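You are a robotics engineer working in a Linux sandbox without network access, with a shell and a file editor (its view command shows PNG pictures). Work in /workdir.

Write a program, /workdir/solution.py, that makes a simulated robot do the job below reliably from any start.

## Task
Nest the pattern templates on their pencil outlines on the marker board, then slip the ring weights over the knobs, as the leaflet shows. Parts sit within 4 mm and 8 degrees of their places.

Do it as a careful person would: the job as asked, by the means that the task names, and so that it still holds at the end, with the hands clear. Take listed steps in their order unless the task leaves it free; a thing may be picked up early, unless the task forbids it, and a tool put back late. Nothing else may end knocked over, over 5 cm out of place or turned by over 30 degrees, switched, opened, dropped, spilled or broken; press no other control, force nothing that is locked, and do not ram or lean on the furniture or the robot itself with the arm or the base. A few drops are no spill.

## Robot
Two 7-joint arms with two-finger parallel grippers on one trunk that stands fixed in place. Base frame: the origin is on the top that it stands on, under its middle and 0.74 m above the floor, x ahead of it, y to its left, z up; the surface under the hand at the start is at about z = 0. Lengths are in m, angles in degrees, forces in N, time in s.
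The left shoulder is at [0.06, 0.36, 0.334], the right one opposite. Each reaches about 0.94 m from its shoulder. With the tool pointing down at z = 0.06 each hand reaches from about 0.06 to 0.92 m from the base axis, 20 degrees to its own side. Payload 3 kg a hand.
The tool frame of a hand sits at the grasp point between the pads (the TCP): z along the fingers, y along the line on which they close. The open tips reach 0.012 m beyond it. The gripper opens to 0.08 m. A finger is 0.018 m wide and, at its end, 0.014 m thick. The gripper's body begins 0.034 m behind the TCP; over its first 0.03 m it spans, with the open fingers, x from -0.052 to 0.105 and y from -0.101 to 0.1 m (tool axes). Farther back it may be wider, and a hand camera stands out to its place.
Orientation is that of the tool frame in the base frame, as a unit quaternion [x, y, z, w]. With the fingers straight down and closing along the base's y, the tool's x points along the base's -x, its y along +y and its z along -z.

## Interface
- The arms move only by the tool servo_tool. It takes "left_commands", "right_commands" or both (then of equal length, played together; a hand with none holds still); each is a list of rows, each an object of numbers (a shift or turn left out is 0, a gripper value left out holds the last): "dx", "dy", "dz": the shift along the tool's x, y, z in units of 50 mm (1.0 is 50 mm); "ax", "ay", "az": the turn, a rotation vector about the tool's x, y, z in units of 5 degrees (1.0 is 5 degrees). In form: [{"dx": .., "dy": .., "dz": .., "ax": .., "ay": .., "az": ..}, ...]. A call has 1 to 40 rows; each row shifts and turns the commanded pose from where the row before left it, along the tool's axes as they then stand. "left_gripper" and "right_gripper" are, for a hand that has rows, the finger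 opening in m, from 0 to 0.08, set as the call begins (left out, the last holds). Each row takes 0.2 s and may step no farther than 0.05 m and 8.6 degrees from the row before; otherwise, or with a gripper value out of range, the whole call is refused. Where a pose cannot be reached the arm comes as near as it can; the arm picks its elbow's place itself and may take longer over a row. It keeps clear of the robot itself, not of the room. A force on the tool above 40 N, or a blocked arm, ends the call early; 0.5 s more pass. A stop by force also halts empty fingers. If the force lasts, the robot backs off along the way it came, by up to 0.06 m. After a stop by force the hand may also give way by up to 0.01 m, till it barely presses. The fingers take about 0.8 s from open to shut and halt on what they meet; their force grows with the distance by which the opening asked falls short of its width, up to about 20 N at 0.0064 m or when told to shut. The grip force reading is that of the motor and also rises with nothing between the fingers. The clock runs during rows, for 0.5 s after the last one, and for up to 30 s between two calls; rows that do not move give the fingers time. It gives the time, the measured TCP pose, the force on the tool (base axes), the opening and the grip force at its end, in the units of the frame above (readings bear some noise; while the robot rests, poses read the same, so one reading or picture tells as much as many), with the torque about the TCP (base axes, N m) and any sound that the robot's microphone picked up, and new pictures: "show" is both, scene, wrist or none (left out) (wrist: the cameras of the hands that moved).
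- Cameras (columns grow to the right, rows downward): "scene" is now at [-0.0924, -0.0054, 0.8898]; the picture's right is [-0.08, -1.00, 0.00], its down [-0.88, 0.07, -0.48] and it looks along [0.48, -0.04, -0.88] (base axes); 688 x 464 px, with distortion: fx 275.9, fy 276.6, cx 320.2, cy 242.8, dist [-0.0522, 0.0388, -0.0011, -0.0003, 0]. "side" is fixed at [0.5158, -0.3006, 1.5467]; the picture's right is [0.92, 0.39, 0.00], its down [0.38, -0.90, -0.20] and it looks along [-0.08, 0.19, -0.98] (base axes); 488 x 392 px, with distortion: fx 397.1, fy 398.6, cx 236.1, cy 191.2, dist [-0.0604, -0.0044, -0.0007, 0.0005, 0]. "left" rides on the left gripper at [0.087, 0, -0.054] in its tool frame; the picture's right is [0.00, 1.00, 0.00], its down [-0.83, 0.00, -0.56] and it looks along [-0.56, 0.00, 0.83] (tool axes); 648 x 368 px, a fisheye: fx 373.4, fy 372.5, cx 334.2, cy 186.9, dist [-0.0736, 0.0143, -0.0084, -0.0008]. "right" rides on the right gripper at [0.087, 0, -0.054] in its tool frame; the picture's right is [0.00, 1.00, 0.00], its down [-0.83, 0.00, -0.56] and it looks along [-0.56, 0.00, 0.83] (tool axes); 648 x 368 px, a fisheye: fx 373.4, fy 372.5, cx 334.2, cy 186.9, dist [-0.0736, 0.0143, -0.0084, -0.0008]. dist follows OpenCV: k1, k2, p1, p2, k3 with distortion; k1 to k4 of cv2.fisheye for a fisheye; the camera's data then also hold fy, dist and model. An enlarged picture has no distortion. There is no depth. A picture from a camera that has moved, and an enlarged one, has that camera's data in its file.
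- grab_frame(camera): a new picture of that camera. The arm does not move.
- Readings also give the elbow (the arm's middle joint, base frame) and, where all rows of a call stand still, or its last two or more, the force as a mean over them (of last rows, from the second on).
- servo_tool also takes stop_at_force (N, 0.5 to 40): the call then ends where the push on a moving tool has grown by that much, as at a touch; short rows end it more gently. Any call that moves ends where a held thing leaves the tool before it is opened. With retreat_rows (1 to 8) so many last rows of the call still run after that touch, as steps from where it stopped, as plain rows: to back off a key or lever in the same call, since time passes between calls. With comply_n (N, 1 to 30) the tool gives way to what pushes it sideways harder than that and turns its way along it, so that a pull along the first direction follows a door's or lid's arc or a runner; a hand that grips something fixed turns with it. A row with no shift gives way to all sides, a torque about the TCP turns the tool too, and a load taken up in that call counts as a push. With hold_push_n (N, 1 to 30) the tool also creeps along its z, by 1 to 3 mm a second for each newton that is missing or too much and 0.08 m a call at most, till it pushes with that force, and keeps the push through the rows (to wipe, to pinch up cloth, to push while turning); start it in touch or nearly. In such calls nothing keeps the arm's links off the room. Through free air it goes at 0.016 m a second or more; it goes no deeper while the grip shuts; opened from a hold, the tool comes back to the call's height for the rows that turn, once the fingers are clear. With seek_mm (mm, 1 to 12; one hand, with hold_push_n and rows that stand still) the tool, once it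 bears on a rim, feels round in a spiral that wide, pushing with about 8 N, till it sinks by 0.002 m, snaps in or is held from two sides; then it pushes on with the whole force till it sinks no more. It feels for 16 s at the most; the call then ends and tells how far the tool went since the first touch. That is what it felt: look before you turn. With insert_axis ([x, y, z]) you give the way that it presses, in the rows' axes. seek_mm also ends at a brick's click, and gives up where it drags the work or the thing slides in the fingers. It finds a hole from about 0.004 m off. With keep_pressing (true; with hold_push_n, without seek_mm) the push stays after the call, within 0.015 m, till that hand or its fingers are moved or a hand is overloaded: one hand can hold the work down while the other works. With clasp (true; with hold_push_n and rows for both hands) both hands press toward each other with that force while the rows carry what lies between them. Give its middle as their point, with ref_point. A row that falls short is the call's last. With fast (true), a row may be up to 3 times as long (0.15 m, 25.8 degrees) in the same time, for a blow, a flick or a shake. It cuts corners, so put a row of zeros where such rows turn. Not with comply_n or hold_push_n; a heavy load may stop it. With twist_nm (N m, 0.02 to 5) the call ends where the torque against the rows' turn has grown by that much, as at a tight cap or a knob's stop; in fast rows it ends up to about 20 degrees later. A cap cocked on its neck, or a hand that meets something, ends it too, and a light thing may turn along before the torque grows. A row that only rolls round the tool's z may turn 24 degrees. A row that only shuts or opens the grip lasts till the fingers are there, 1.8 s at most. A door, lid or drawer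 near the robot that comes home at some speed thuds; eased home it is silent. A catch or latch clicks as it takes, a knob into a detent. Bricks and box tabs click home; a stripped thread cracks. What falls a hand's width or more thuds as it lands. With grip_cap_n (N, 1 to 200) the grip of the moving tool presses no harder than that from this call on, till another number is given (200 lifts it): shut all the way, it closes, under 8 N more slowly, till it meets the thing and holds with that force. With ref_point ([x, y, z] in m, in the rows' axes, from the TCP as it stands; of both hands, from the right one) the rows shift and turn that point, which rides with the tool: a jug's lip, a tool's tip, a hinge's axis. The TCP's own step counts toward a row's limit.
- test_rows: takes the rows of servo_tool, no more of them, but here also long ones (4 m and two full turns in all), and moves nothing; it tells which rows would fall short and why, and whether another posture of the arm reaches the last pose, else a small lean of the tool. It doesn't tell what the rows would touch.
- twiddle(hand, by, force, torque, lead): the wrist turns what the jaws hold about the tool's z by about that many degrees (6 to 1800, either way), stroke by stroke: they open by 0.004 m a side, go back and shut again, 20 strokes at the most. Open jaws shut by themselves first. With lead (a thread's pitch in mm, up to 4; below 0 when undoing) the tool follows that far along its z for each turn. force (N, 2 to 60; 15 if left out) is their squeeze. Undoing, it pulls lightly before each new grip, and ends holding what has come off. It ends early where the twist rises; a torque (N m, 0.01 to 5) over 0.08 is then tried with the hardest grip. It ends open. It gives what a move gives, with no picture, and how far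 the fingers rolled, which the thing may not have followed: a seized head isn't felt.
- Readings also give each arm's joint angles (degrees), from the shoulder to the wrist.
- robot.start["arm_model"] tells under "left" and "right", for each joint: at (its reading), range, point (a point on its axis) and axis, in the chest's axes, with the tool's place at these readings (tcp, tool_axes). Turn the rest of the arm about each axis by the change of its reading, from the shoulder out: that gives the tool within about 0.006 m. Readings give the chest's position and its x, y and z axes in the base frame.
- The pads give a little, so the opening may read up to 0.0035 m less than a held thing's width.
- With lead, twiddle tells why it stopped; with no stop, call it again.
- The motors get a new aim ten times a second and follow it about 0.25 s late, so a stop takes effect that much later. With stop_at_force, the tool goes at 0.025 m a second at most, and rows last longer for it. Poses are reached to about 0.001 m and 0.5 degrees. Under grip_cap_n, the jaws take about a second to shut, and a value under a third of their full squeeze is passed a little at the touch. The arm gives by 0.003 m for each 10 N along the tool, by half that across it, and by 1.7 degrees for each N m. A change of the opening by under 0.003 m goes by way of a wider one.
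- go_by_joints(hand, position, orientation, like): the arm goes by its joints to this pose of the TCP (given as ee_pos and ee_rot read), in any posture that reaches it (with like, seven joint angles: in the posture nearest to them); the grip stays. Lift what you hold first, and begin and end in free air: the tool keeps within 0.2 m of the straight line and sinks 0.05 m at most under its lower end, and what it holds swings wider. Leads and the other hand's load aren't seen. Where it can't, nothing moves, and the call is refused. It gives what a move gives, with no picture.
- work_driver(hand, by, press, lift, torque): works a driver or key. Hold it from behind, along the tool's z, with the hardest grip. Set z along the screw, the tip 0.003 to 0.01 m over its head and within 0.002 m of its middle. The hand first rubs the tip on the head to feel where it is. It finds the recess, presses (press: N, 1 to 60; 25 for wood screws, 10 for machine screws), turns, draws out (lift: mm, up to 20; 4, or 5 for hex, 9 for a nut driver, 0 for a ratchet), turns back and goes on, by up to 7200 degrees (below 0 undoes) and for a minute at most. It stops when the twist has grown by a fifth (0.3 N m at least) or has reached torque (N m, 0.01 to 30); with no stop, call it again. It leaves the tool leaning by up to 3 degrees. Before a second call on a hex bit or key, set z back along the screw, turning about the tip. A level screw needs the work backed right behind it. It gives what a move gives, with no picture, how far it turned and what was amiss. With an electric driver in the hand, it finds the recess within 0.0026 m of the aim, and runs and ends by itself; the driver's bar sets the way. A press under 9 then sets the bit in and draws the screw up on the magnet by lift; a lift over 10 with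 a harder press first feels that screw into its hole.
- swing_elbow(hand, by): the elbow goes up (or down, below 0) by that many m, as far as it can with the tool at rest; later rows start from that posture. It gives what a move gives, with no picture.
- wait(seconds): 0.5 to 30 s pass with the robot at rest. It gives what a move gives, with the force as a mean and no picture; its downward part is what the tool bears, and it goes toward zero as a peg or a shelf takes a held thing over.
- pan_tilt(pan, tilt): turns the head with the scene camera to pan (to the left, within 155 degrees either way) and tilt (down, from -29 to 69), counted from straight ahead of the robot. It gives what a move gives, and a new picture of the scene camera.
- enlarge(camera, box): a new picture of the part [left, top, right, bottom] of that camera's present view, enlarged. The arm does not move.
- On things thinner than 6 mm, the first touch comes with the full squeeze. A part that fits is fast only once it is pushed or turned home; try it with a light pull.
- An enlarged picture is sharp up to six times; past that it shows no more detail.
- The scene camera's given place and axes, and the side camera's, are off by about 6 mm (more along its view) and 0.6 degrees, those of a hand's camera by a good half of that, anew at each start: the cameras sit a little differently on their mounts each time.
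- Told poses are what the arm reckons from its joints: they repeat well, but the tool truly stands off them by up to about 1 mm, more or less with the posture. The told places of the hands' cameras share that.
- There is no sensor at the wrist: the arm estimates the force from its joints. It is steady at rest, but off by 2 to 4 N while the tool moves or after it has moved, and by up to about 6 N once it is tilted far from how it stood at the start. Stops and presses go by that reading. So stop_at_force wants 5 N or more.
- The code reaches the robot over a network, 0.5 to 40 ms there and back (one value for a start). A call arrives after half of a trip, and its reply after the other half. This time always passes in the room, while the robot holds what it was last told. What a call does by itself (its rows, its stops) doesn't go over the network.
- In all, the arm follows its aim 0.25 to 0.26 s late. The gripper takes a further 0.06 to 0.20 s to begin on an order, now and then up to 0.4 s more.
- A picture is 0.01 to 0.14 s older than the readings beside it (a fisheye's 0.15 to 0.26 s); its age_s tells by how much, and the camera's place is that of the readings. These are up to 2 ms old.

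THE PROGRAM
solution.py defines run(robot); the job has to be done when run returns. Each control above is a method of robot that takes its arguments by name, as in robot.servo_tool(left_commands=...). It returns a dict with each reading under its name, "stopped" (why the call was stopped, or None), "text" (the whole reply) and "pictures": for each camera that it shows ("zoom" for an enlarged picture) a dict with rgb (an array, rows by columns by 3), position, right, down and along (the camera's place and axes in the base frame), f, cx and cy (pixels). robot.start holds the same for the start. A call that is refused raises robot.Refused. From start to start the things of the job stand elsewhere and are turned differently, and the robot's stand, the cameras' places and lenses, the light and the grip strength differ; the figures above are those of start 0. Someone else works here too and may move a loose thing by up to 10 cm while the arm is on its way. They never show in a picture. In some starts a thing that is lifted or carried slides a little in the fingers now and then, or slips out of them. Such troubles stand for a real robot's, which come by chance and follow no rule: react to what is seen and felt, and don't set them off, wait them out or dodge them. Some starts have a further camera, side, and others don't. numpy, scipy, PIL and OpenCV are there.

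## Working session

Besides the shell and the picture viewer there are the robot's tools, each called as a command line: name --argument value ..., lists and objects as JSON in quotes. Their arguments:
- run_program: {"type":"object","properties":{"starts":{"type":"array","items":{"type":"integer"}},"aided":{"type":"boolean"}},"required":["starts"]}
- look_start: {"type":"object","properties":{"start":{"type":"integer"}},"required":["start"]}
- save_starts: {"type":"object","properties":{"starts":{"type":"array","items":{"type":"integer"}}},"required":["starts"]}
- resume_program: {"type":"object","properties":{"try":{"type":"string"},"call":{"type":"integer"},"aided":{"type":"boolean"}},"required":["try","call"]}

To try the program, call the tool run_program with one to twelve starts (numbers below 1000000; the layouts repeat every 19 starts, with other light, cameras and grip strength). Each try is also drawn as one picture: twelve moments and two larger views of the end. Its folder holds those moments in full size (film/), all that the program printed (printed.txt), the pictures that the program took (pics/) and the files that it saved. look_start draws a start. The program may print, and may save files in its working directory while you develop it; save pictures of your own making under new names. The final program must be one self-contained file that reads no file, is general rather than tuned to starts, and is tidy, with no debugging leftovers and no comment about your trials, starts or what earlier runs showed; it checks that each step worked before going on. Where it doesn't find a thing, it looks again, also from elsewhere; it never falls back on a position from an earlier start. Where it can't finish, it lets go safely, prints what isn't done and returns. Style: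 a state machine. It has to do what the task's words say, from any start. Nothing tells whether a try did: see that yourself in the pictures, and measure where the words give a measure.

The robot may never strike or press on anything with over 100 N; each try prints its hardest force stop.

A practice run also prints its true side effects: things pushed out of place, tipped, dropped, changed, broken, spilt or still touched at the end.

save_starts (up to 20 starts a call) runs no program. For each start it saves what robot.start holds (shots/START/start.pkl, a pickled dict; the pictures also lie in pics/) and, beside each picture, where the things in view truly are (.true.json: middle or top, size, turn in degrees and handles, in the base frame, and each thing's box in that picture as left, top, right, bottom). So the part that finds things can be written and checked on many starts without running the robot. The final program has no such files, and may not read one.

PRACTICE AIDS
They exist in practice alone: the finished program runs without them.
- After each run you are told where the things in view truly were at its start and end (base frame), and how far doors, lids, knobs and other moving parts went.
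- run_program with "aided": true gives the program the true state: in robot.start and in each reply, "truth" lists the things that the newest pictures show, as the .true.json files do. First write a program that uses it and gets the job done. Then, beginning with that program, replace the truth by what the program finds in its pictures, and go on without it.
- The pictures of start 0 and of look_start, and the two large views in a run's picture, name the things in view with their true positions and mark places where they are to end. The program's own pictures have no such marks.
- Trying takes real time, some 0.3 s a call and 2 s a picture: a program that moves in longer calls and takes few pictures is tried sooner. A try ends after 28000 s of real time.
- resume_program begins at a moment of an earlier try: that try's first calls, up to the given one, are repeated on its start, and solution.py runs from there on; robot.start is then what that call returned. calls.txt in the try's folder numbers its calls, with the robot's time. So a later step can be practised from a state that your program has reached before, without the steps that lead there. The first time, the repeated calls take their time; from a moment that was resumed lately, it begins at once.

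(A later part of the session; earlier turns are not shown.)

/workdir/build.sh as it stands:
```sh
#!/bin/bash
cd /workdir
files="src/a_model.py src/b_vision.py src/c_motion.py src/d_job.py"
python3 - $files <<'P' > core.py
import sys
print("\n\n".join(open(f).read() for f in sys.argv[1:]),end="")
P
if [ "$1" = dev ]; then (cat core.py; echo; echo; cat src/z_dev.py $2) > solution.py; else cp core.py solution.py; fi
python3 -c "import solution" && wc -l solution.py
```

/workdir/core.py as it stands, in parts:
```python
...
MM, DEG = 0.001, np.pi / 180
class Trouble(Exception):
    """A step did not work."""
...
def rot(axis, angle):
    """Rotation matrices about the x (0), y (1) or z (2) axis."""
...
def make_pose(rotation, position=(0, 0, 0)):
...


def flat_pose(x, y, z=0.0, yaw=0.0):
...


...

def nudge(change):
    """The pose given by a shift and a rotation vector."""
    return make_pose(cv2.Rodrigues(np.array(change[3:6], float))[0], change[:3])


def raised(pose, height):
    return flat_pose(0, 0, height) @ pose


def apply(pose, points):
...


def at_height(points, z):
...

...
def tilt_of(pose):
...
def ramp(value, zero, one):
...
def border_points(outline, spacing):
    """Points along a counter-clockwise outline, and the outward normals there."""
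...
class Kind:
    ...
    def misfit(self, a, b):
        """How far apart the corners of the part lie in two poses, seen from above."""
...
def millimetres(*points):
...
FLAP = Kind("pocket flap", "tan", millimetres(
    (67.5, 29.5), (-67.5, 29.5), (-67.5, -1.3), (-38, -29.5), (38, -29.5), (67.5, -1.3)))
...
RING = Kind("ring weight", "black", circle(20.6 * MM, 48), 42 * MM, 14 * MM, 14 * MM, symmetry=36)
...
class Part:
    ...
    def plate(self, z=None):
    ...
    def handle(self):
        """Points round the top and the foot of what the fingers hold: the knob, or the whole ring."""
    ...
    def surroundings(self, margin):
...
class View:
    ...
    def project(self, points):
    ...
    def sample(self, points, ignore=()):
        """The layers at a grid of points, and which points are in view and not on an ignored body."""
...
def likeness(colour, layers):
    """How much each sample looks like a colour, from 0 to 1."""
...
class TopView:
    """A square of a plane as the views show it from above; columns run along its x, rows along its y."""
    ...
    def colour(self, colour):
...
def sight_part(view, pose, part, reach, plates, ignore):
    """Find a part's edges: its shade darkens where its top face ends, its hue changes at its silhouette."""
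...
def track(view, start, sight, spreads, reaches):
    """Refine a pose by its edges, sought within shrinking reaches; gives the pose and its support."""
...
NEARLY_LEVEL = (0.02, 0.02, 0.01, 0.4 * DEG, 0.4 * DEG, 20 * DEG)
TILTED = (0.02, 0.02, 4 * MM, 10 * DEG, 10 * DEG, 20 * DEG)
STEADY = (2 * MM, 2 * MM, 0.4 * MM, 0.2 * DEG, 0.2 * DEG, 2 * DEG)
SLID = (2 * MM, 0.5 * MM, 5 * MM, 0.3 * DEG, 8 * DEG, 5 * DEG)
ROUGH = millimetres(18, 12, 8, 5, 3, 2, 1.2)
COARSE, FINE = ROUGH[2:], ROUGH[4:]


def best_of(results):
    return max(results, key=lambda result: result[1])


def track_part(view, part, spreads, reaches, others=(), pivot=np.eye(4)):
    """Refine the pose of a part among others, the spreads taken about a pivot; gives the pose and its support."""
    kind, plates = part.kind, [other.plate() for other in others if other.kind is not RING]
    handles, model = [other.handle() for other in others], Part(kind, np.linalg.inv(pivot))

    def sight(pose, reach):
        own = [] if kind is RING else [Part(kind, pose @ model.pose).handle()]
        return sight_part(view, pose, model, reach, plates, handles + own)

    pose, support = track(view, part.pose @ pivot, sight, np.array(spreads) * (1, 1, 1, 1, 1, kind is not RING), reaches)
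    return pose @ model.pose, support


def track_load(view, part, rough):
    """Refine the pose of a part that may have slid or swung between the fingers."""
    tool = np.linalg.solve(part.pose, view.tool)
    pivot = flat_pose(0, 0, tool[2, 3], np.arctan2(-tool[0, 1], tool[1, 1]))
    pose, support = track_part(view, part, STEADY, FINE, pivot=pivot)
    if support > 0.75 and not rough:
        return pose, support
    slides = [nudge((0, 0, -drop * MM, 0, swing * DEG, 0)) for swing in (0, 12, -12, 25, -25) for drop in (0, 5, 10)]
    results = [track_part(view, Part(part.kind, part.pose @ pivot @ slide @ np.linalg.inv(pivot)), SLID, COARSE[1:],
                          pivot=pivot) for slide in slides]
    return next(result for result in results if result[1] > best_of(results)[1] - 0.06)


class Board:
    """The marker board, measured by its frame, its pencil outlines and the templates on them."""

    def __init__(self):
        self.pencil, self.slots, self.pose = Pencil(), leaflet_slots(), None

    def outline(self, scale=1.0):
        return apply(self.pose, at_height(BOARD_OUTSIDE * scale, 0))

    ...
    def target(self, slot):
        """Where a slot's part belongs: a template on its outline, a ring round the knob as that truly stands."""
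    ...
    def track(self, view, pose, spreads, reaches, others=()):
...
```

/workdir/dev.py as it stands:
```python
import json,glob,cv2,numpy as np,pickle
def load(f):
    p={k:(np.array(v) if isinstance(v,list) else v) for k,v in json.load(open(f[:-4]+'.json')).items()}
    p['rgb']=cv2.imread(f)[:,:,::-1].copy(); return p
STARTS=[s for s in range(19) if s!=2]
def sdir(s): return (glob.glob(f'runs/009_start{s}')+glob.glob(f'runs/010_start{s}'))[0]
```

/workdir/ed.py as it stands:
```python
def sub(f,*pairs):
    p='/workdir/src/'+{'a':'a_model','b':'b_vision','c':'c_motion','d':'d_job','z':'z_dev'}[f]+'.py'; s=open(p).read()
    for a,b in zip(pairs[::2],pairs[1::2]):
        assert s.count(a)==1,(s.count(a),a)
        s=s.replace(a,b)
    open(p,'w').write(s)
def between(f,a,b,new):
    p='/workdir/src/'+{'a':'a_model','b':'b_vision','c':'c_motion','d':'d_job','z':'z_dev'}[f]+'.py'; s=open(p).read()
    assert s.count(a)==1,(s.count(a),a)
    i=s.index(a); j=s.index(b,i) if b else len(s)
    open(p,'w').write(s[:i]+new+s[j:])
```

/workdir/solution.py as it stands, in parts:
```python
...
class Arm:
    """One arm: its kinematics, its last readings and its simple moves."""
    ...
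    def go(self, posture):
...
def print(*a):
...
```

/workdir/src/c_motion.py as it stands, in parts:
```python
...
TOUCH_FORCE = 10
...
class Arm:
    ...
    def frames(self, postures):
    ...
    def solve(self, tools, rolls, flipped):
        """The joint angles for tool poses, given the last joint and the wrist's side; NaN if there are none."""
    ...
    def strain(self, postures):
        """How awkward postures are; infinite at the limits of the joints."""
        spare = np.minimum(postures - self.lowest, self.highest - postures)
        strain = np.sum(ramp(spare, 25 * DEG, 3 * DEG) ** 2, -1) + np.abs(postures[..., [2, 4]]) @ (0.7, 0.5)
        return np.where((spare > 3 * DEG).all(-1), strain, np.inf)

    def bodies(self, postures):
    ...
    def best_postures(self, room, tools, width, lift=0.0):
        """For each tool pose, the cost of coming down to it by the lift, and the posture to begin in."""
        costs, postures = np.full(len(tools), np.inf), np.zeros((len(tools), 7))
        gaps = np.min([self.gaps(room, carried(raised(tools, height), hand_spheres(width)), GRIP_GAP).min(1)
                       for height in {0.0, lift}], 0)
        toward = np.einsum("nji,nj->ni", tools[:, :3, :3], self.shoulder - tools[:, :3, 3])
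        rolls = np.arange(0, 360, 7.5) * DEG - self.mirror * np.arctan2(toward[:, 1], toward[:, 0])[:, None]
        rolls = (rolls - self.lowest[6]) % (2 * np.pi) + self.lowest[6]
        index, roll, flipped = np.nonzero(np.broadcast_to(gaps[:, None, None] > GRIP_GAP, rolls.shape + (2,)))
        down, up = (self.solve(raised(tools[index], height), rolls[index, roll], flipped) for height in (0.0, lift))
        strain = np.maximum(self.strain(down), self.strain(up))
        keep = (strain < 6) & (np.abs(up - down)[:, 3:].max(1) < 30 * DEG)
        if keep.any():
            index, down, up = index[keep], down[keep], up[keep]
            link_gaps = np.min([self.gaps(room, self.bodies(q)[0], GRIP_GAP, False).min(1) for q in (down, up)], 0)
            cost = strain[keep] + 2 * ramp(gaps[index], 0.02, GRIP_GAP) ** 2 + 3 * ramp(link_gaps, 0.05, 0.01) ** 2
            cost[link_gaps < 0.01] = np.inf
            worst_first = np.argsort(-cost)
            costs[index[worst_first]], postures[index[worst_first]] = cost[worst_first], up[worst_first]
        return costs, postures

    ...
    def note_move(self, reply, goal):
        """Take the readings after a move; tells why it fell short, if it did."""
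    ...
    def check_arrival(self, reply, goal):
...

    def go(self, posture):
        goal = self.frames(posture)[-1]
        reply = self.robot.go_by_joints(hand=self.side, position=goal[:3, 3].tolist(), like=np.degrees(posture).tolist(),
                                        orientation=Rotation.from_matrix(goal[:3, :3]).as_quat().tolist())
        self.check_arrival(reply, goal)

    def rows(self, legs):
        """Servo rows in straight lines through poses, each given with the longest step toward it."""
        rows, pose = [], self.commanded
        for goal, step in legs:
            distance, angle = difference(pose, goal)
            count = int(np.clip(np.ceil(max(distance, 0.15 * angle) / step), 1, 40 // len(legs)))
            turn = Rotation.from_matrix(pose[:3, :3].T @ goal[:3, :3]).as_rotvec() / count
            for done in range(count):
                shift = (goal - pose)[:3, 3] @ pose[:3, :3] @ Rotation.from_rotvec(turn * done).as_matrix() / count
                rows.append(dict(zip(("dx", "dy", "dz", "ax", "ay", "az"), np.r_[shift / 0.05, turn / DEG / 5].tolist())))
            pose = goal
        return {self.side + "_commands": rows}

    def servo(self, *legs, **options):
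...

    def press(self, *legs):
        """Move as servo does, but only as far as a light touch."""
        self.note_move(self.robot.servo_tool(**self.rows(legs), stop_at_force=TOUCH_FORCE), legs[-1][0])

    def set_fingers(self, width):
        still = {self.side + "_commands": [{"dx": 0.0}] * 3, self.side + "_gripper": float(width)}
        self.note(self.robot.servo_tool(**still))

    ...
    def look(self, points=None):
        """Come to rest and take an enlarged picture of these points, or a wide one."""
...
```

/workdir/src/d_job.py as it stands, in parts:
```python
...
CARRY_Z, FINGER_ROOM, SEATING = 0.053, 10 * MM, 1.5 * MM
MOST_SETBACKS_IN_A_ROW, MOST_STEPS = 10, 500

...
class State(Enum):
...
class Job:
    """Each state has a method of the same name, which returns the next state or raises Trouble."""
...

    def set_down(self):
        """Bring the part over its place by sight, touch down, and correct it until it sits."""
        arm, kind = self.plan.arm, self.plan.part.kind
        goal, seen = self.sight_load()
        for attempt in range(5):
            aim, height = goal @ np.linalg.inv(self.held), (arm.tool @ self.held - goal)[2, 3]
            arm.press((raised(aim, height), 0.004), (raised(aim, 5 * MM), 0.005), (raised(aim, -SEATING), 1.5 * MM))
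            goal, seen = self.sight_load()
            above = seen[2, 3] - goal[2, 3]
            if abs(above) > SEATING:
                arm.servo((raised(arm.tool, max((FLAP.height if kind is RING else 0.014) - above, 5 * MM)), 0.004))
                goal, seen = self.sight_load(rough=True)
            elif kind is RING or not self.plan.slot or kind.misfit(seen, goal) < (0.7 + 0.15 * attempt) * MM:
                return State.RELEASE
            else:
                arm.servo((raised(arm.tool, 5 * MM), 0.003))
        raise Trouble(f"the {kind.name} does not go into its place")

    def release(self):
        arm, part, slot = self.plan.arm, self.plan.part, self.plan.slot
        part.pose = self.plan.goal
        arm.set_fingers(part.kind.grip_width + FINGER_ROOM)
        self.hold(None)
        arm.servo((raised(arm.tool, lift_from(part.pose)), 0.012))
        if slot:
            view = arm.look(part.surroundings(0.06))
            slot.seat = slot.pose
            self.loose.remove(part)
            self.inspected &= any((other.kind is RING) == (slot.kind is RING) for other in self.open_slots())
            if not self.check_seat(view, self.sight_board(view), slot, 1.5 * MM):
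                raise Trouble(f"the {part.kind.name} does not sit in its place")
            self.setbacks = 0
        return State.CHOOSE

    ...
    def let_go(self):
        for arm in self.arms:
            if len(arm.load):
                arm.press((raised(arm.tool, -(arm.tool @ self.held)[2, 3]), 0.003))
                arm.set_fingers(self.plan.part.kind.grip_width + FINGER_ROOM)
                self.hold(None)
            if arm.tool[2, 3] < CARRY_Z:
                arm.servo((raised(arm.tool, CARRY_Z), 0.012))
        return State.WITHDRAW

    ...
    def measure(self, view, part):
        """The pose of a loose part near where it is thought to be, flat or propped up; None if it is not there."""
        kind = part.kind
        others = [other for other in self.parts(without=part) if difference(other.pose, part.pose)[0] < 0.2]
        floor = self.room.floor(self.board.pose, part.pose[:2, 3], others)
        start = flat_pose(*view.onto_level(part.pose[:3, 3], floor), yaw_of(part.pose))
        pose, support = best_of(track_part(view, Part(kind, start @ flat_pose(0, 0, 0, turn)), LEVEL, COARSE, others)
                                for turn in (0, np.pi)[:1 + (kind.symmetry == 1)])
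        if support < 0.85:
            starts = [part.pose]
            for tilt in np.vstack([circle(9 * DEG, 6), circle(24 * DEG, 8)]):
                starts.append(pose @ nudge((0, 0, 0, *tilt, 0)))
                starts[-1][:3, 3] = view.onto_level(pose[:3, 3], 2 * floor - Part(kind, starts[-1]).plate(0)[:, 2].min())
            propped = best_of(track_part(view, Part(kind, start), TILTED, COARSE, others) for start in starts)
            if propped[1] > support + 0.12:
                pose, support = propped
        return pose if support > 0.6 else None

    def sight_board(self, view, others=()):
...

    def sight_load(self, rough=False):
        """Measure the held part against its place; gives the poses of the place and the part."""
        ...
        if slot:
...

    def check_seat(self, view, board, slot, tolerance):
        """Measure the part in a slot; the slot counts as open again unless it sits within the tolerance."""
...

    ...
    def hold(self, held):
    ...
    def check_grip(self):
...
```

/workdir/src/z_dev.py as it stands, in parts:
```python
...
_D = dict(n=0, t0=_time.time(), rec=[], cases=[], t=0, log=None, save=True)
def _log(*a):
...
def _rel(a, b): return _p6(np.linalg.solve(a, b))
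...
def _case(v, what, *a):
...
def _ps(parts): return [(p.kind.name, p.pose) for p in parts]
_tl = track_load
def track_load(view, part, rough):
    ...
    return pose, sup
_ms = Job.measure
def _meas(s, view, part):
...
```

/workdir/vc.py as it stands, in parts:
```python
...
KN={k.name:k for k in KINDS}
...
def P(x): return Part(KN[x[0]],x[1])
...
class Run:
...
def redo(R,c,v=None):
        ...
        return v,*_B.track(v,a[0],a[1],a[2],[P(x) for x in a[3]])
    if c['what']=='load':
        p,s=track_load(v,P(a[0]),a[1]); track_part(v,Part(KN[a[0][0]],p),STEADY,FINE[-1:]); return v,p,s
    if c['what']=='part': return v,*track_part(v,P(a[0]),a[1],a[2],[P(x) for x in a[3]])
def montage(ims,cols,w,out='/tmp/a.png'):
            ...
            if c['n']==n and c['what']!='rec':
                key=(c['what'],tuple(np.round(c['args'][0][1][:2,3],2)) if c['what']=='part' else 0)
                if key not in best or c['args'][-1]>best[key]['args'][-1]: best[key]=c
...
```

```bash
cd /workdir && python3 - <<'E'
import pickle,numpy as np
st=pickle.load(open('runs/013_start1/rec.pkl','rb'))[0]
open('/tmp/x.py','w').write('''
MODEL = %r
def run(robot):
    print(sorted(robot.start), list(robot.start.get('pictures',{})))
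    class R:
        start=dict(robot.start, arm_model=MODEL, pictures=dict(left={},right={})); Refused=robot.Refused
        def __getattr__(s,n): return getattr(robot,n)
    np.set_printoptions(precision=1,suppress=True)
    A=Arm(R(),'right')
    a=A.posture.copy()
    for b in np.radians([[9,-2,-14,166,-22,26,-27],np.degrees(a),[-17,11,-12,149,-10,19,10],np.degrees(a)]):
        for it in range(8):
            a0=A.posture.copy()
            for f in (1,.85,.7,.5,.3,.15,.07):
                try: A.go(a0+(b-a0)*f); print('ok',f,np.degrees(A.posture),np.degrees(a0+(b-a0)*f-A.posture),A.tool[:3,3]*1000,A.width); break
                except robot.Refused as e: pass
                except Trouble as e: print(e); break
            else: print('stuck'); break
            if f==1: break
''' % (st['arm_model'],))
E
./build.sh; cat /tmp/x.py >> solution.py; sed -n 158,163p runs/013_start1/calls.txt | cut -c1-150
```

```text
1544 solution.py
158 226.5 s wait
159 228.0 s wait
160 230.5 s servo_tool
161 231.8 s servo_tool
162 235.6 s go_by_joints
163 237.9 s go_by_joints
```

resume_program --try "013_start1" --call 153

```text
start 1: the program ran to its end; ended at 237 s after 25 calls; force stops 0; side effects: template vent is still touched; picture: runs/014_start1/film.png
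truly, at the start (base frame, m): marker board middle [0.355, -0.09, 0.007], turned -90.0 degrees; pocket flap template middle [0.275, 0.322, 0.021], turned -90.0 degrees; pocket flap template middle [0.194, 0.155, 0.015], turned 89.0 degrees; diamond gusset template middle [0.167, -0.208, 0.015], turned 9.0 degrees; vent gusset template middle [0.135, -0.605, 0.015], turned -70.0 degrees; vent gusset template middle [0.555, -0.496, 0.015], turned 27.0 degrees; pocket flap template middle [0.393, 0.357, 0.021], turned -175.0 degrees; pocket flap template middle [0.362, 0.168, 0.021], turned -90.0 degrees; cuff template middle [0.368, -0.372, 0.021], turned -90.0 degrees; zip guard template middle [0.358, -0.522, 0.021], turned -170.0 degrees; placket template middle [0.457, -0.368, 0.021], turned -90.0 degrees; sleeve tab template middle [0.457, -0.522, 0.021], turned -90.0 degrees; ring weight middle [0.435, 0.207, 0.013], turned -159.0 degrees; ring weight middle [0.521, 0.212, 0.007], turned 158.0 degrees; ring weight middle [0.641, 0.276, 0.007], turned -58.0 degrees; ring weight middle [0.287, 0.211, 0.013], turned -117.0 degrees
truly, at the end (base frame, m): marker board middle [0.355, -0.09, 0.007], turned -90.0 degrees; pocket flap template middle [0.275, 0.322, 0.021], turned -90.0 degrees; pocket flap template middle [0.273, -0.022, 0.024], turned 90.0 degrees; diamond gusset template middle [0.167, -0.208, 0.015], turned 9.0 degrees; vent gusset template middle [0.174, -0.553, 0.085], turned -68.0 degrees; vent gusset template middle [0.303, 0.033, 0.024], turned 90.0 degrees; pocket flap template middle [0.273, -0.159, 0.024], turned 90.0 degrees; pocket flap template middle [0.362, 0.168, 0.021], turned -90.0 degrees; cuff template middle [0.368, -0.372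, 0.021], turned -90.0 degrees; zip guard template middle [0.358, -0.522, 0.021], turned -170.0 degrees; placket template middle [0.457, -0.368, 0.021], turned -90.0 degrees; sleeve tab template middle [0.457, -0.522, 0.021], turned -90.0 degrees; ring weight middle [0.435, 0.207, 0.013], turned -159.0 degrees; ring weight middle [0.521, 0.212, 0.007], turned 158.0 degrees; ring weight middle [0.641, 0.276, 0.007], turned -58.0 degrees; ring weight middle [0.287, 0.211, 0.013], turned -117.0 degrees
['arm_model', 'chest axes', 'chest position', 'left_ee_pos', 'left_ee_rot', 'left_elbow', 'left_force', 'left_grip_force', 'left_gripper_width', 'left_joint angles', 'left_moment', 'pictures', 'right_ee_pos', 'right_ee_rot', 'right_elbow', 'right_force', 'right_grip_force', 'right_gripper_width', 'right_joint angles', 'right_moment', 'stopped', 't', 'text'] []
ok 0.3 [  -2.2    3.   -53.9  164.7 -101.2   -1.6   -2.8] [ 1.1  0.5 -1.1 -0.3 -1.  -0.6  1.1] [ 291.3 -556.8   86.5] 0.0094
ok 0.85 [ 18.4  -1.4 -31.  165.7 -34.5  22.1 -23. ] [-11.1   0.1  11.    0.1   0.6  -0.2  -0.4] [ 374.3 -425.1   87.8] 0.0094
ok 1 [ 22.3  -2.2 -27.6 165.9 -23.   26.2 -26.6] [-13.3   0.2  13.6   0.1   1.   -0.2  -0.4] [ 366.9 -389.    87.3] 0.0094
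ok 0.5 [  2.8   1.4 -44.4 165.  -78.4   6.4 -10. ] [ 5.6  0.4 -5.7 -0.2 -1.4 -0.5  1.3] [ 342.5 -532.1   88.8] 0.0094
ok 0.85 [  -2.6    5.1  -70.8  164.6 -125.2  -11.2    2.7] [-1.6  0.   2.4 -0.7 -2.7  0.   3.5] [ 207.4 -562.4   88.1] 0.0094
ok 1 [  -1.9    6.4  -77.   164.4 -133.2  -14.7    4.9] [-3.5 -0.6  4.4 -0.7 -3.4  0.4  4.2] [ 174.2 -557.9   90.4] 0.0094
ok 0.3 [ -7.6   7.1 -56.4 160.3 -94.3  -3.9   4. ] [ 1.2  0.7 -1.1 -0.5 -1.9 -0.7  2.4] [ 277.2 -626.3   92.1] 0.0094
ok 1 [-15.7  11.  -13.1 149.2  -9.2  18.6   9.2] [-1.3  0.   1.1 -0.2 -0.8  0.4  0.8] [ 444.5 -578.4   92.1] 0.0094
ok 0.7 [-10.6   7.  -52.7 159.3 -99.2  -4.1  10.1] [ 2.1  0.4 -2.   0.   0.8 -0.3 -1. ] [ 281.4 -623.    92.8] 0.0094
ok 1 [  -3.7    6.3  -74.6  164.  -135.   -14.7    7.4] [-1.7 -0.5  2.  -0.3 -1.6  0.4  1.7] [ 174.7 -557.5   90.7] 0.0094
```

```bash
cd /workdir && cat > t12.py <<'E'
from vc import *
import re
class F: pass
R=Run('013_1'); f=F(); f.start=R.start; A=Job(f).arms[1]
def metrics(A,a,b):
    T=A.frames(np.radians(np.linspace(a,b,41)))[-1]
    ang=lambda x:np.degrees(np.arccos(np.clip(x,-1,1)))
    up=T[:,2,:3]; t0=ang(up@up[0]); t1=ang(up@up[-1])
    z=T[:,:3,2]; z0=ang(z@z[0]); z1=ang(z@z[-1])
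    r=Rotation.from_matrix(T[:,:3,:3]); sl=r[0]*Rotation.from_rotvec(np.linspace(0,1,41)[:,None]*(r[0].inv()*r[-1]).as_rotvec())
    dev=np.degrees((sl.inv()*r).magnitude())
    sw=np.linalg.norm(T[:,:3,3]-np.linspace(*T[[0,-1],:3,3],41),axis=1).max()
    return f'tilt {t0.max():.1f} end {t0[-1]:.1f} excess {(t0+t1).max()-t0[-1]:.1f} zaxis {z0.max():.1f} {z0[-1]:.1f} {(z0+z1).max()-z0[-1]:.1f} slerp {dev.max():.1f} sw {sw*1000:.0f} len {np.linalg.norm(T[0,:3,3]-T[-1,:3,3])*1000:.0f} sink {(T[[0,-1],2,3].min()-T[:,2,3].min())*1000:.0f}'
if __name__=='__main__':
  a=np.array([-5.2,5.7,-72.7,163.8,-136.7,-14.1,9.3]); goals=[np.array(g,float) for g in([9,-2,-14,166,-22,26,-27],a,[-17,11,-12,149,-10,19,10],a)]
  for l in open('runs/014_start1/printed.txt'):
    if l.startswith('ok'):
        fo=float(l.split()[1]); q=np.array(re.findall(r'\[(.*?)\]',l)[0].split(),float); b=goals[0]
        for x in (1,.85,.7,.5,.3):
            if x>fo: print('REF',x,metrics(A,a,a+(b-a)*x))
        print('ok ',fo,metrics(A,a,q)); a=q
        if fo==1: goals.pop(0)
E
python3 t12.py
```

```text
REF 1 tilt 14.2 end 14.2 excess 10.2 zaxis 14.9 14.9 10.6 slerp 10.3 sw 92 len 255 sink 1
REF 0.85 tilt 11.4 end 11.4 excess 7.2 zaxis 12.2 12.2 7.6 slerp 7.6 sw 67 len 232 sink 1
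REF 0.7 tilt 10.6 end 10.6 excess 3.8 zaxis 11.3 11.3 4.1 slerp 5.3 sw 45 len 209 sink 2
REF 0.5 tilt 10.2 end 10.2 excess 0.7 zaxis 10.6 10.6 0.9 slerp 2.7 sw 23 len 170 sink 1
ok  0.3 tilt 8.3 end 8.3 excess 0.1 zaxis 8.5 8.5 0.1 slerp 1.1 sw 8 len 116 sink 0
REF 1 tilt 15.0 end 15.0 excess 1.5 zaxis 16.0 16.0 1.7 slerp 4.7 sw 44 len 184 sink 0
ok  0.85 tilt 11.1 end 11.1 excess 1.5 zaxis 12.1 12.1 1.6 slerp 3.7 sw 33 len 156 sink 0
ok  1.0 tilt 4.3 end 4.3 excess 0.0 zaxis 4.4 4.4 0.0 slerp 0.1 sw 1 len 37 sink 0
REF 1 tilt 15.1 end 14.2 excess 10.8 zaxis 16.1 14.8 11.2 slerp 10.6 sw 93 len 256 sink 0
REF 0.85 tilt 15.1 end 14.6 excess 5.5 zaxis 16.1 15.6 5.7 slerp 7.6 sw 67 len 218 sink 0
REF 0.7 tilt 15.1 end 15.1 excess 1.8 zaxis 16.1 16.1 2.0 slerp 5.1 sw 46 len 186 sink 0
ok  0.5 tilt 14.1 end 14.1 excess 0.2 zaxis 14.7 14.7 0.3 slerp 2.4 sw 22 len 145 sink 0
REF 1 tilt 10.3 end 10.3 excess 0.8 zaxis 10.7 10.7 1.0 slerp 2.9 sw 23 len 170 sink 2
ok  0.85 tilt 7.9 end 7.9 excess 0.4 zaxis 8.4 8.4 0.6 slerp 1.8 sw 16 len 139 sink 2
ok  1.0 tilt 2.8 end 2.8 excess 0.0 zaxis 2.8 2.8 0.0 slerp 0.1 sw 0 len 33 sink 0
REF 1 tilt 12.5 end 0.7 excess 24.6 zaxis 15.3 6.9 21.5 slerp 12.6 sw 82 len 270 sink 1
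REF 0.85 tilt 12.5 end 6.6 excess 13.0 zaxis 15.3 11.0 10.9 slerp 8.7 sw 57 len 248 sink 1
REF 0.7 tilt 12.5 end 10.7 excess 5.1 zaxis 15.3 14.3 3.6 slerp 5.6 sw 36 len 225 sink 1
REF 0.5 tilt 12.5 end 12.5 excess 1.0 zaxis 15.1 15.1 0.4 slerp 2.6 sw 17 len 183 sink 1
ok  0.3 tilt 10.0 end 10.0 excess 0.1 zaxis 11.7 11.7 0.1 slerp 0.9 sw 6 len 123 sink 1
ok  1.0 tilt 10.8 end 10.8 excess 5.6 zaxis 11.0 11.0 5.8 slerp 6.2 sw 44 len 175 sink 0
REF 1 tilt 13.1 end 1.1 excess 24.6 zaxis 13.4 6.5 21.9 slerp 12.7 sw 81 len 271 sink 1
REF 0.85 tilt 13.1 end 6.7 excess 13.9 zaxis 13.4 8.2 14.0 slerp 9.5 sw 62 len 215 sink 0
ok  0.7 tilt 13.1 end 10.8 excess 5.9 zaxis 13.4 11.5 6.1 slerp 6.5 sw 44 len 170 sink 0
ok  1.0 tilt 10.4 end 10.4 excess 0.2 zaxis 11.9 11.9 0.0 slerp 0.9 sw 5 len 125 sink 1
```

```bash
cd /workdir && ls runs/014_start1/film; cat runs/014_start1/calls.txt | tail -12; python3 - <<'E'
from t12 import *
for d in ('013_1','013_3'):
    R=Run(d); f=F(); f.start=R.start; J=Job(f); last=R.start; prev=''
    for name,k,r in R.ok:
        if name=='go_by_joints' and prev=='go_by_joints':
            s=k['hand']; a,b=(np.array(x[s+'_joint angles']) for x in(last,r))
            print(round(last[s+'_gripper_width']*1000),'dt',round(r['t']-last['t'],1),'maxdq',np.abs(b-a).max().round(),np.argmax(np.abs(b-a)),'len',round(np.linalg.norm(np.subtract(r[s+'_ee_pos'],last[s+'_ee_pos']))*1000))
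        if name!='enlarge': last=r
        prev=name
E
```

```text
00_0s.png
01_26s.png
02_36s.png
03_57s.png
04_76s.png
05_93s.png
06_105s.png
07_131s.png
08_157s.png
09_186s.png
10_210s.png
11_237s.png
152 216.7 s servo_tool
153 218.2 s go_by_joints
154 219.8 s go_by_joints
155 222.1 s go_by_joints
156 223.3 s go_by_joints
157 225.4 s go_by_joints
158 227.2 s go_by_joints
159 228.1 s go_by_joints
160 229.8 s go_by_joints
161 232.8 s go_by_joints
162 235.8 s go_by_joints
163 237.5 s go_by_joints
80 dt 1.5 maxdq 27.0 5 len 175
24 dt 1.2 maxdq 21.0 6 len 234
24 dt 2.3 maxdq 57.0 0 len 477
24 dt 2.1 maxdq 22.0 0 len 160
9 dt 2.7 maxdq 44.0 0 len 484
20 dt 2.1 maxdq 49.0 2 len 425
20 dt 3.2 maxdq 102.0 4 len 197
20 dt 2.3 maxdq 69.0 5 len 306
80 dt 1.4 maxdq 27.0 5 len 161
23 dt 2.6 maxdq 66.0 0 len 585
24 dt 2.5 maxdq 72.0 5 len 522
13 dt 3.0 maxdq 100.0 6 len 263
24 dt 1.3 maxdq 22.0 6 len 104
9 dt 2.1 maxdq 52.0 0 len 391
9 dt 1.7 maxdq 34.0 3 len 207
20 dt 2.0 maxdq 50.0 5 len 412
20 dt 1.7 maxdq 32.0 5 len 233
10 dt 2.5 maxdq 34.0 0 len 342
20 dt 2.1 maxdq 51.0 0 len 325
```

```bash
cd /workdir && python3 - <<'E'
from ed import *
between('a','def nudge(change):','def raised(','''def nudge(change):
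    """The poses given by shifts along, and then turns about, x, y and z."""
    change = np.asarray(change)
    return make_pose(rot(0, change[..., 3]) @ rot(1, change[..., 4]) @ rot(2, change[..., 5]), change[..., :3])


''')
between('b','TILTED = (0.02','class Board:','''STEADY = (2 * MM, 2 * MM, 0.4 * MM, 0.2 * DEG, 0.2 * DEG, 2 * DEG)
PROPPED = (6 * MM, 6 * MM, 5 * MM, 14 * DEG, 14 * DEG, 12 * DEG)
GRIPPED = (0.6 * MM, 0.15 * MM, 0.2 * MM, 0.1 * DEG, 0.2 * DEG, 2 * DEG)
SLID = (3 * MM, 0.3 * MM, 4 * MM, 0.2 * DEG, 12 * DEG, 20 * DEG)
ROUGH = millimetres(18, 12, 8, 5, 3, 2, 1.2)
COARSE, FINE = ROUGH[2:], ROUGH[4:]


def best_of(results):
    return max(results, key=lambda result: result[1])


def pivot_of(view, part, spreads):
    """The frame on a part that the spreads are taken in; if it is held, y runs from finger to finger."""
    tool = np.linalg.solve(part.pose, view.tool)
    return flat_pose(0, 0, tool[2, 3], np.arctan2(-tool[0, 1], tool[1, 1])) if spreads in (GRIPPED, SLID) else np.eye(4)


def track_part(view, part, spreads, reaches, others=()):
    """Refine the pose of a part among others; gives the pose and its support."""
    kind, pivot = part.kind, pivot_of(view, part, spreads)
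    plates = [other.plate() for other in others if other.kind is not RING]
    handles, model = [other.handle() for other in others], Part(kind, np.linalg.inv(pivot))

    def sight(pose, reach):
        own = [] if kind is RING else [Part(kind, pose @ model.pose).handle()]
        return sight_part(view, pose, model, reach, plates, handles + own)

    pose, support = track(view, part.pose @ pivot, sight, np.array(spreads) * (1, 1, 1, 1, 1, kind is not RING), reaches)
    return pose @ model.pose, support


def seek_part(view, part, spreads, others=()):
    """Find a part that is too far off for its edges to be tracked: the best of many guesses are varied again and again."""
    kind, pivot, random = part.kind, pivot_of(view, part, spreads), np.random.default_rng(0)
    points, normals = border_points(kind.outline[::1 + len(kind.outline) // 20], np.ptp(kind.outline) / 14)
    results = []
    for breadth in (0.4, 0.7, 1.0, 1.5):
        changes = random.normal(0, spreads, (1500, 6)) * breadth
        for band in millimetres(4, 3, 2.5, 2, 1.5, 1):
            poses = part.pose @ pivot @ nudge(changes) @ np.linalg.inv(pivot)
            hidden = (np.linalg.inv(poses) @ view.pose[:, 3])[:, :2] @ normals.T < np.sum(points * normals, 1)
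            inner, seen = view.sample(apply(poses, at_height(points - band * normals, kind.thickness)))
            outer, also_seen = view.sample(apply(poses, at_height(points + band * normals, 0))
                                           + kind.thickness * hidden[..., None] * poses[:, None, :3, 2])
            edge = ramp(np.linalg.norm((inner - outer) * (1, 2, 0.5), axis=-1), 0.05, 0.25)
            scores = np.where(seen & also_seen, likeness(kind.colour, inner) * edge, 0.4).mean(1)
            order = np.argsort(0.003 * np.sum((changes / spreads) ** 2, 1) - scores)
            scatter = np.minimum(0.6 * band / np.repeat([1, min(kind.radius, 0.04)], 3), np.array(spreads) / 2)
            changes = np.repeat(changes[order[:30]], 30, 0) + random.normal(0, scatter, (900, 6))
        pose, support = track_part(view, Part(kind, poses[order[0]]), spreads, FINE, others)
        results.append((pose, support - 0.03 * breadth))
    return best_of(results)


''')
between('d','        if support < 0.85:','        return pose if support > 0.6','''        if support < 0.85:
            propped = seek_part(view, Part(kind, raised(pose, 3 * MM)), PROPPED, others)
            pose, support = propped if propped[1] > support + 0.1 else (pose, support)
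''')
between('d','    def sight_load(','    def check_seat(','''    def sight_load(self, doubtful=False):
        """Measure the held part against its place; gives the poses of the place and the part."""
        arm, kind, slot, goal = self.plan.arm, self.plan.part.kind, self.plan.slot, self.plan.goal
        self.check_grip()
        view = arm.look(np.vstack([Part(kind, arm.tool @ self.held).surroundings(0.015), Part(kind, goal).surroundings(0.05)]))
        part = Part(kind, view.tool @ self.held)
        seen, support = track_part(view, part, GRIPPED, FINE)
        if doubtful or support < 0.75 or kind.misfit(seen, part.pose) > 1.5 * MM:
            seen, support = best_of([(seen, support), seek_part(view, part, SLID)])
        if support > 0.5:
            self.hold(np.linalg.solve(view.tool, seen))
        elif slot:
            raise Trouble(f"the {kind.name} is not seen in the fingers")
        return self.sight_board(view, [Part(kind, seen)]) @ self.board.target(slot) if slot else goal, seen

''')
between('d','    def set_down(self):','    def release(self):','''    def set_down(self):
        """Bring the part over its place by sight, touch down, and correct it until it sits."""
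        arm, kind = self.plan.arm, self.plan.part.kind
        aim = self.sight_load()[0] @ np.linalg.inv(self.held)
        if not self.plan.slot:
            arm.touch_down(aim, 4 * SEATING)
            return State.RELEASE
        for attempt in range(5):
            arm.touch_down(aim, SEATING)
            goal, seen = self.sight_load()
            above = seen[2, 3] - goal[2, 3]
            if above > SEATING or tilt_of(seen) > 2 * DEG:
                arm.servo((raised(arm.tool, max((FLAP.height if kind is RING else 0.014) - above, 5 * MM)), 0.004))
                aim = self.sight_load(doubtful=True)[0] @ np.linalg.inv(self.held)
            elif kind is RING or kind.misfit(seen, goal) < (0.7 + 0.15 * attempt) * MM:
                return State.RELEASE
            else:
                arm.servo((raised(arm.tool, 5 * MM), 0.003))
                aim = goal @ np.linalg.solve(seen, aim)
        raise Trouble(f"the {kind.name} does not go into its place")

''')
between('c','    def go(self, posture):','    def rows(self','''    def go(self, posture, splits=3):
        """Go to a posture by the joints; a way that is refused is tried in halves."""
        goal = self.frames(posture)[-1]
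        try:
            reply = self.robot.go_by_joints(hand=self.side, position=goal[:3, 3].tolist(), like=np.degrees(posture).tolist(),
                                            orientation=Rotation.from_matrix(goal[:3, :3]).as_quat().tolist())
        except self.robot.Refused:
            if not splits:
                raise
            for stop in ((self.posture + posture) / 2, posture):
                self.go(stop, splits - 1)
        else:
            self.check_arrival(reply, goal)

''')
between('c','    def press(self, *legs):','    def set_fingers(','''    def touch_down(self, aim, beyond):
        """Line up over a pose and come down to it, or up to so far beyond it, until there is a light touch."""
        height = self.tool[2, 3] - aim[2, 3]
        legs = [(raised(aim, height), 0.004), (raised(aim, min(height, 5 * MM)), 0.005), (raised(aim, -beyond), 1.5 * MM)]
        self.note_move(self.robot.servo_tool(**self.rows(legs), stop_at_force=TOUCH_FORCE), legs[-1][0])

''')
sub('d','arm.press((raised(arm.tool, -(arm.tool @ self.held)[2, 3]), 0.003))','arm.touch_down(raised(arm.tool, -(arm.tool @ self.held)[2, 3]), SEATING)')
sub('c','''np.abs(postures[..., [2, 4]]) @ (0.7, 0.5)
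''','''np.abs(postures[..., [2, 4]]) @ (0.7, 0.5)
        strain += 4 * ramp(np.abs(postures[..., 4]), 60 * DEG, 120 * DEG)
''','strain < 6','strain < 10')
between('z','_tl = track_load','_ms = Job.measure','''_sk = seek_part
def seek_part(view, part, spreads, others=()):
    _D['inseek'] = True; pose, sup = _sk(view, part, spreads, others); _D['inseek'] = False
    _case(view, 'seek', _ps([part])[0], spreads, _ps(others), pose, sup)
    _log(f'    SEEK v{view.n} sup {sup:.2f} d', _rel(part.pose, pose))
    return pose, sup
_tp = track_part
def track_part(view, part, spreads, reaches, others=()):
    pose, sup = _tp(view, part, spreads, reaches, others)
    if not _D.get('inseek'):
        _case(view, 'part', _ps([part])[0], spreads, reaches, _ps(others), pose, sup); _D.setdefault('sups', []).append(round(float(sup), 2))
        if spreads == GRIPPED: _log(f'    load v{view.n} sup {sup:.2f} d', _rel(part.pose, pose))
    return pose, sup
''')
s=open('vc.py').read()
i=s.index("    if c['what']=='load'"); j=s.index("    if c['what']=='part': return")
s=s[:i]+"    if c['what']=='seek':\n        p,s=seek_part(v,P(a[0]),a[1],[P(x) for x in a[2]]); track_part(v,Part(KN[a[0][0]],p),GRIPPED,FINE[-1:]); return v,p,s\n"+s[j:]
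s=s.replace("key=(c['what'],tuple(np.round(c['args'][0][1][:2,3],2)) if c['what']=='part' else 0)","key=(c['args'][0][0],tuple(np.round(c['args'][0][1][:2,3],2)) if c['state']=='INSPECT' else 0) if c['what']!='board' else 0")
open('vc.py','w').write(s)
E
./build.sh; cat > tseek.py <<'E'
from vc import *
import time
rs=np.random.default_rng(1)
for d in sys.argv[1:]:
    R=Run(d)
    for c in R.cases:
        if c['what']=='load' or (c['what']=='part' and c['state']=='SET_DOWN'):
            v=R.view(c); a=c['args']; true=Part(KN[a[0][0]],a[-2]); pv=pivot_of(v,true,SLID); out=[]
            for i in range(3):
                ch=rs.normal(0,SLID); t=time.time()
                p,s=seek_part(v,Part(true.kind,true.pose@pv@nudge(ch)@np.linalg.inv(pv)),SLID)
                out.append(f'{s:.2f} {true.kind.misfit(p,true.pose)*1000:4.1f} {(p-true.pose)[2,3]*1000:4.1f} {np.degrees(tilt_of(p)):2.0f}')
            print(d,c['n'],true.kind.name[:4],round(a[-1],2),'|'.join(out),round(time.time()-t,1))
E
python3 tseek.py 013_3 013_7
```

```text
1572 solution.py
013_3 81 pock 1.0 0.99  0.2 -0.2  0|0.99  0.3  0.0  1|0.99  0.0 -0.2  0 0.2
013_3 84 pock 1.0 0.98  0.2  0.1  0|0.97  0.8 -0.3  1|0.99  0.4 -0.1  1 0.2
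013_3 102 pock 0.98 0.97  1.1  0.3  1|0.97  0.4  0.1  1|0.97  0.3 -0.1  0 0.2
013_3 105 pock 1.0 0.99  0.5  0.5  0|0.99  0.7  0.7  0|0.98  0.6  0.7  0 0.2
013_3 123 vent 0.96 0.94  1.5  1.0  1|0.95  0.6  1.5  7|0.95  0.3 -0.9  4 0.2
013_3 126 vent 0.86 0.90  5.1 -1.8 13|0.97  4.7 -0.7  9|0.98  5.4  0.2  9 0.2
013_3 130 vent 0.81 0.84  5.3 -4.0 16|0.93  7.1 -0.8 12|0.30 40.0 -4.8 50 0.2
013_3 134 vent 0.92 0.95  5.8  1.7 10|0.95  5.1  2.3  7|0.80  5.7  1.1  8 0.2
013_3 137 vent 0.96 0.94  3.3  0.4 11|0.95  2.8 -0.9  7|0.71  6.9  1.3 15 0.2
013_3 140 vent 0.96 0.95  3.3  0.7  9|0.95  2.7  1.1  6|0.60 51.6  6.7 51 0.2
013_3 143 vent 0.96 0.95  1.5 -1.0  8|0.91  2.3  0.6  5|0.95  2.3 -1.3  4 0.2
013_3 146 vent 0.96 0.95  1.9  0.8  3|0.95  1.8  1.7  1|0.95  3.0 -0.1  8 0.2
013_3 154 vent 0.96 0.95  1.2  0.6  1|0.94  2.0  1.5  1|0.95  1.0  1.2  2 0.2
013_3 157 vent 0.96 0.95  0.3 -0.1  1|0.95  1.4 -0.1  6|0.94  1.5  1.2  1 0.2
013_3 176 vent 0.94 0.93  1.2 -0.4  7|0.93  4.8 -3.5 14|0.99  1.9 -3.5  7 0.2
013_3 179 vent 0.88 0.75  6.0 -5.6 12|0.85  9.9 -3.4 28|0.93  3.9 -1.2 11 0.2
013_3 183 vent 0.94 0.93  0.1  0.4  1|0.59 13.2 -5.0 32|0.92  2.8 -0.5  8 0.2
013_3 220 vent 0.0 0.93  9.6  1.7  4|0.93 11.4 -1.6  7|0.87 11.8 -2.4 12 0.2
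013_3 225 vent 0.0 0.93 12.3 -5.5  5|0.86 10.2  2.9 16|0.93 13.1 -8.8  7 0.2
013_3 230 vent 0.0 0.87 11.2 -2.2  5|0.91 10.6 -2.4  2|0.86  9.9  3.9 14 0.2
013_3 235 vent 0.0 0.93  9.7 -2.2  9|0.84 10.7  4.7 20|0.93 11.3 -4.5  2 0.2
013_7 88 pock 0.95 0.94  0.3 -0.5  0|0.94  0.3 -0.1  0|0.94  0.1 -0.3  0 0.2
013_7 91 pock 0.98 0.97  0.1 -0.1  0|0.97  0.3 -0.3  0|0.97  0.3  0.0  0 0.2
013_7 105 pock 0.93 0.92  0.2 -0.2  0|0.92  0.3 -0.2  0|0.92  0.2 -0.2  0 0.2
013_7 108 pock 1.0 0.99  0.4  0.5  0|0.99  0.5  0.6  0|0.99  0.6  0.4  0 0.2
013_7 112 pock 1.0 0.99  0.3  0.6  0|0.95  0.3  0.5  0|0.99  0.3  0.5  0 0.2
013_7 116 pock 1.0 0.99  0.4  0.6  0|0.99  0.3  0.6  0|0.99  0.4  0.6  0 0.2
013_7 120 pock 1.0 0.99  0.3  0.5  0|0.99  0.4  0.6  0|0.99  0.4  0.6  1 0.2
013_7 138 vent 0.95 0.94  1.2 -2.7  0|0.88  1.2  2.5  5|0.93  3.7  0.7 15 0.2
013_7 141 vent 0.9 0.93 11.9  5.5 26|0.74  4.5 -4.6 10|0.92  8.2  1.0 22 0.2
013_7 145 vent 0.95 0.94  1.3 -4.4  2|0.94  0.5 -1.5  4|0.94  4.3  3.8 10 0.2
013_7 164 vent 0.96 0.95  1.9 -0.0  9|0.95  0.4  0.7  2|0.94  2.0  1.5  6 0.2
013_7 167 vent 0.96 0.95  4.4  2.3  9|0.94  1.3 -0.5  5|0.95  0.5 -0.3  1 0.2
013_7 171 vent 0.96 0.94  2.4  1.5  2|0.90  4.1  4.3  1|0.86  3.5 -1.2 11 0.2
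013_7 186 diam 1.0 0.99  0.5  1.7  2|0.95  0.3  0.9  5|0.99  2.0 -0.9 13 0.2
013_7 189 diam 1.0 0.99  2.9 -5.8 16|0.99  0.2  1.1  2|0.82  0.8  0.1  7 0.2
013_7 193 diam 1.0 0.85  1.1  0.6 10|0.99  0.4 -1.5  5|0.97  0.5  1.5  2 0.2
013_7 207 pock 1.0 0.99  0.3 -0.4  1|0.99  0.4 -0.4  1|0.99  0.1 -0.2  1 0.2
013_7 210 pock 1.0 0.97  0.7  0.7  1|0.99  0.3  0.6  1|0.98  0.6  0.0  1 0.2
013_7 214 pock 1.0 0.95  0.2  0.5  0|0.99  0.3  0.8  1|0.99  0.4  0.7  1 0.2
013_7 218 pock 1.0 0.99  0.7  0.9  2|0.99  0.1  0.6  1|0.99  0.1  0.5  0 0.2
```

```bash
cd /workdir && python3 - <<'E'
from ed import *
sub('d','''        if doubtful or support < 0.75 or kind.misfit(seen, part.pose) > 1.5 * MM:
            seen, support = best_of([(seen, support), seek_part(view, part, SLID)])
        if support > 0.5:
            self.hold(np.linalg.solve(view.tool, seen))
        elif slot:
            raise Trouble(f"the {kind.name} is not seen in the fingers")
''','''        slid = support < 0.7 or kind.misfit(seen, part.pose) > 2 * MM
        if (slid or doubtful) and kind.radius > SMALL_PART:
            seen, support = seek_part(view, part, SLID)
            slid = support < 0.6
        if not slid:
            self.hold(np.linalg.solve(view.tool, seen))
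        elif slot:
            raise Trouble(f"the {kind.name} has shifted in the fingers")
''','MOST_SETBACKS_IN_A_ROW, MOST_STEPS =','SMALL_PART = 0.03  # The fingers hide too much of a part under this radius to measure it afresh.\nMOST_SETBACKS_IN_A_ROW, MOST_STEPS =')
E
./build.sh; cat > tblob.py <<'E'
from vc import *
R=Run(sys.argv[1]); ims=[]
for n,(name,k,r) in enumerate(R.ok,1):
    if name=='enlarge' and k['box'][3]-k['box'][1]>100 and n>44 and len(ims)<6:
        c=dict([c for c in R.cases if R.ok[c['n']-1][1]['camera']==k['camera']][-1]); last=R.ok[n-2][2]; c.update(n=n,at=last[k['camera']+'_ee_pos'],w=last[k['camera']+'_gripper_width'])
        v=R.view(c); top=TopView([v],(.38,c['at'][1]),.4,.0025,flat_pose(0,0,.008))
        px=v.project(at_height(top.points,.008)).astype(np.float32)
        ims+=[cv2.remap(v.rgb[:,:,::-1].copy(),px,None,1),(np.dstack([top.colour(x) for x in('blue','tan','orange')])*255).astype(np.uint8),(np.dstack([top.colour('black')]*3)*255).astype(np.uint8)]
montage(ims,3,450)
E
python3 tblob.py 013_3
```

```text
1575 solution.py
```

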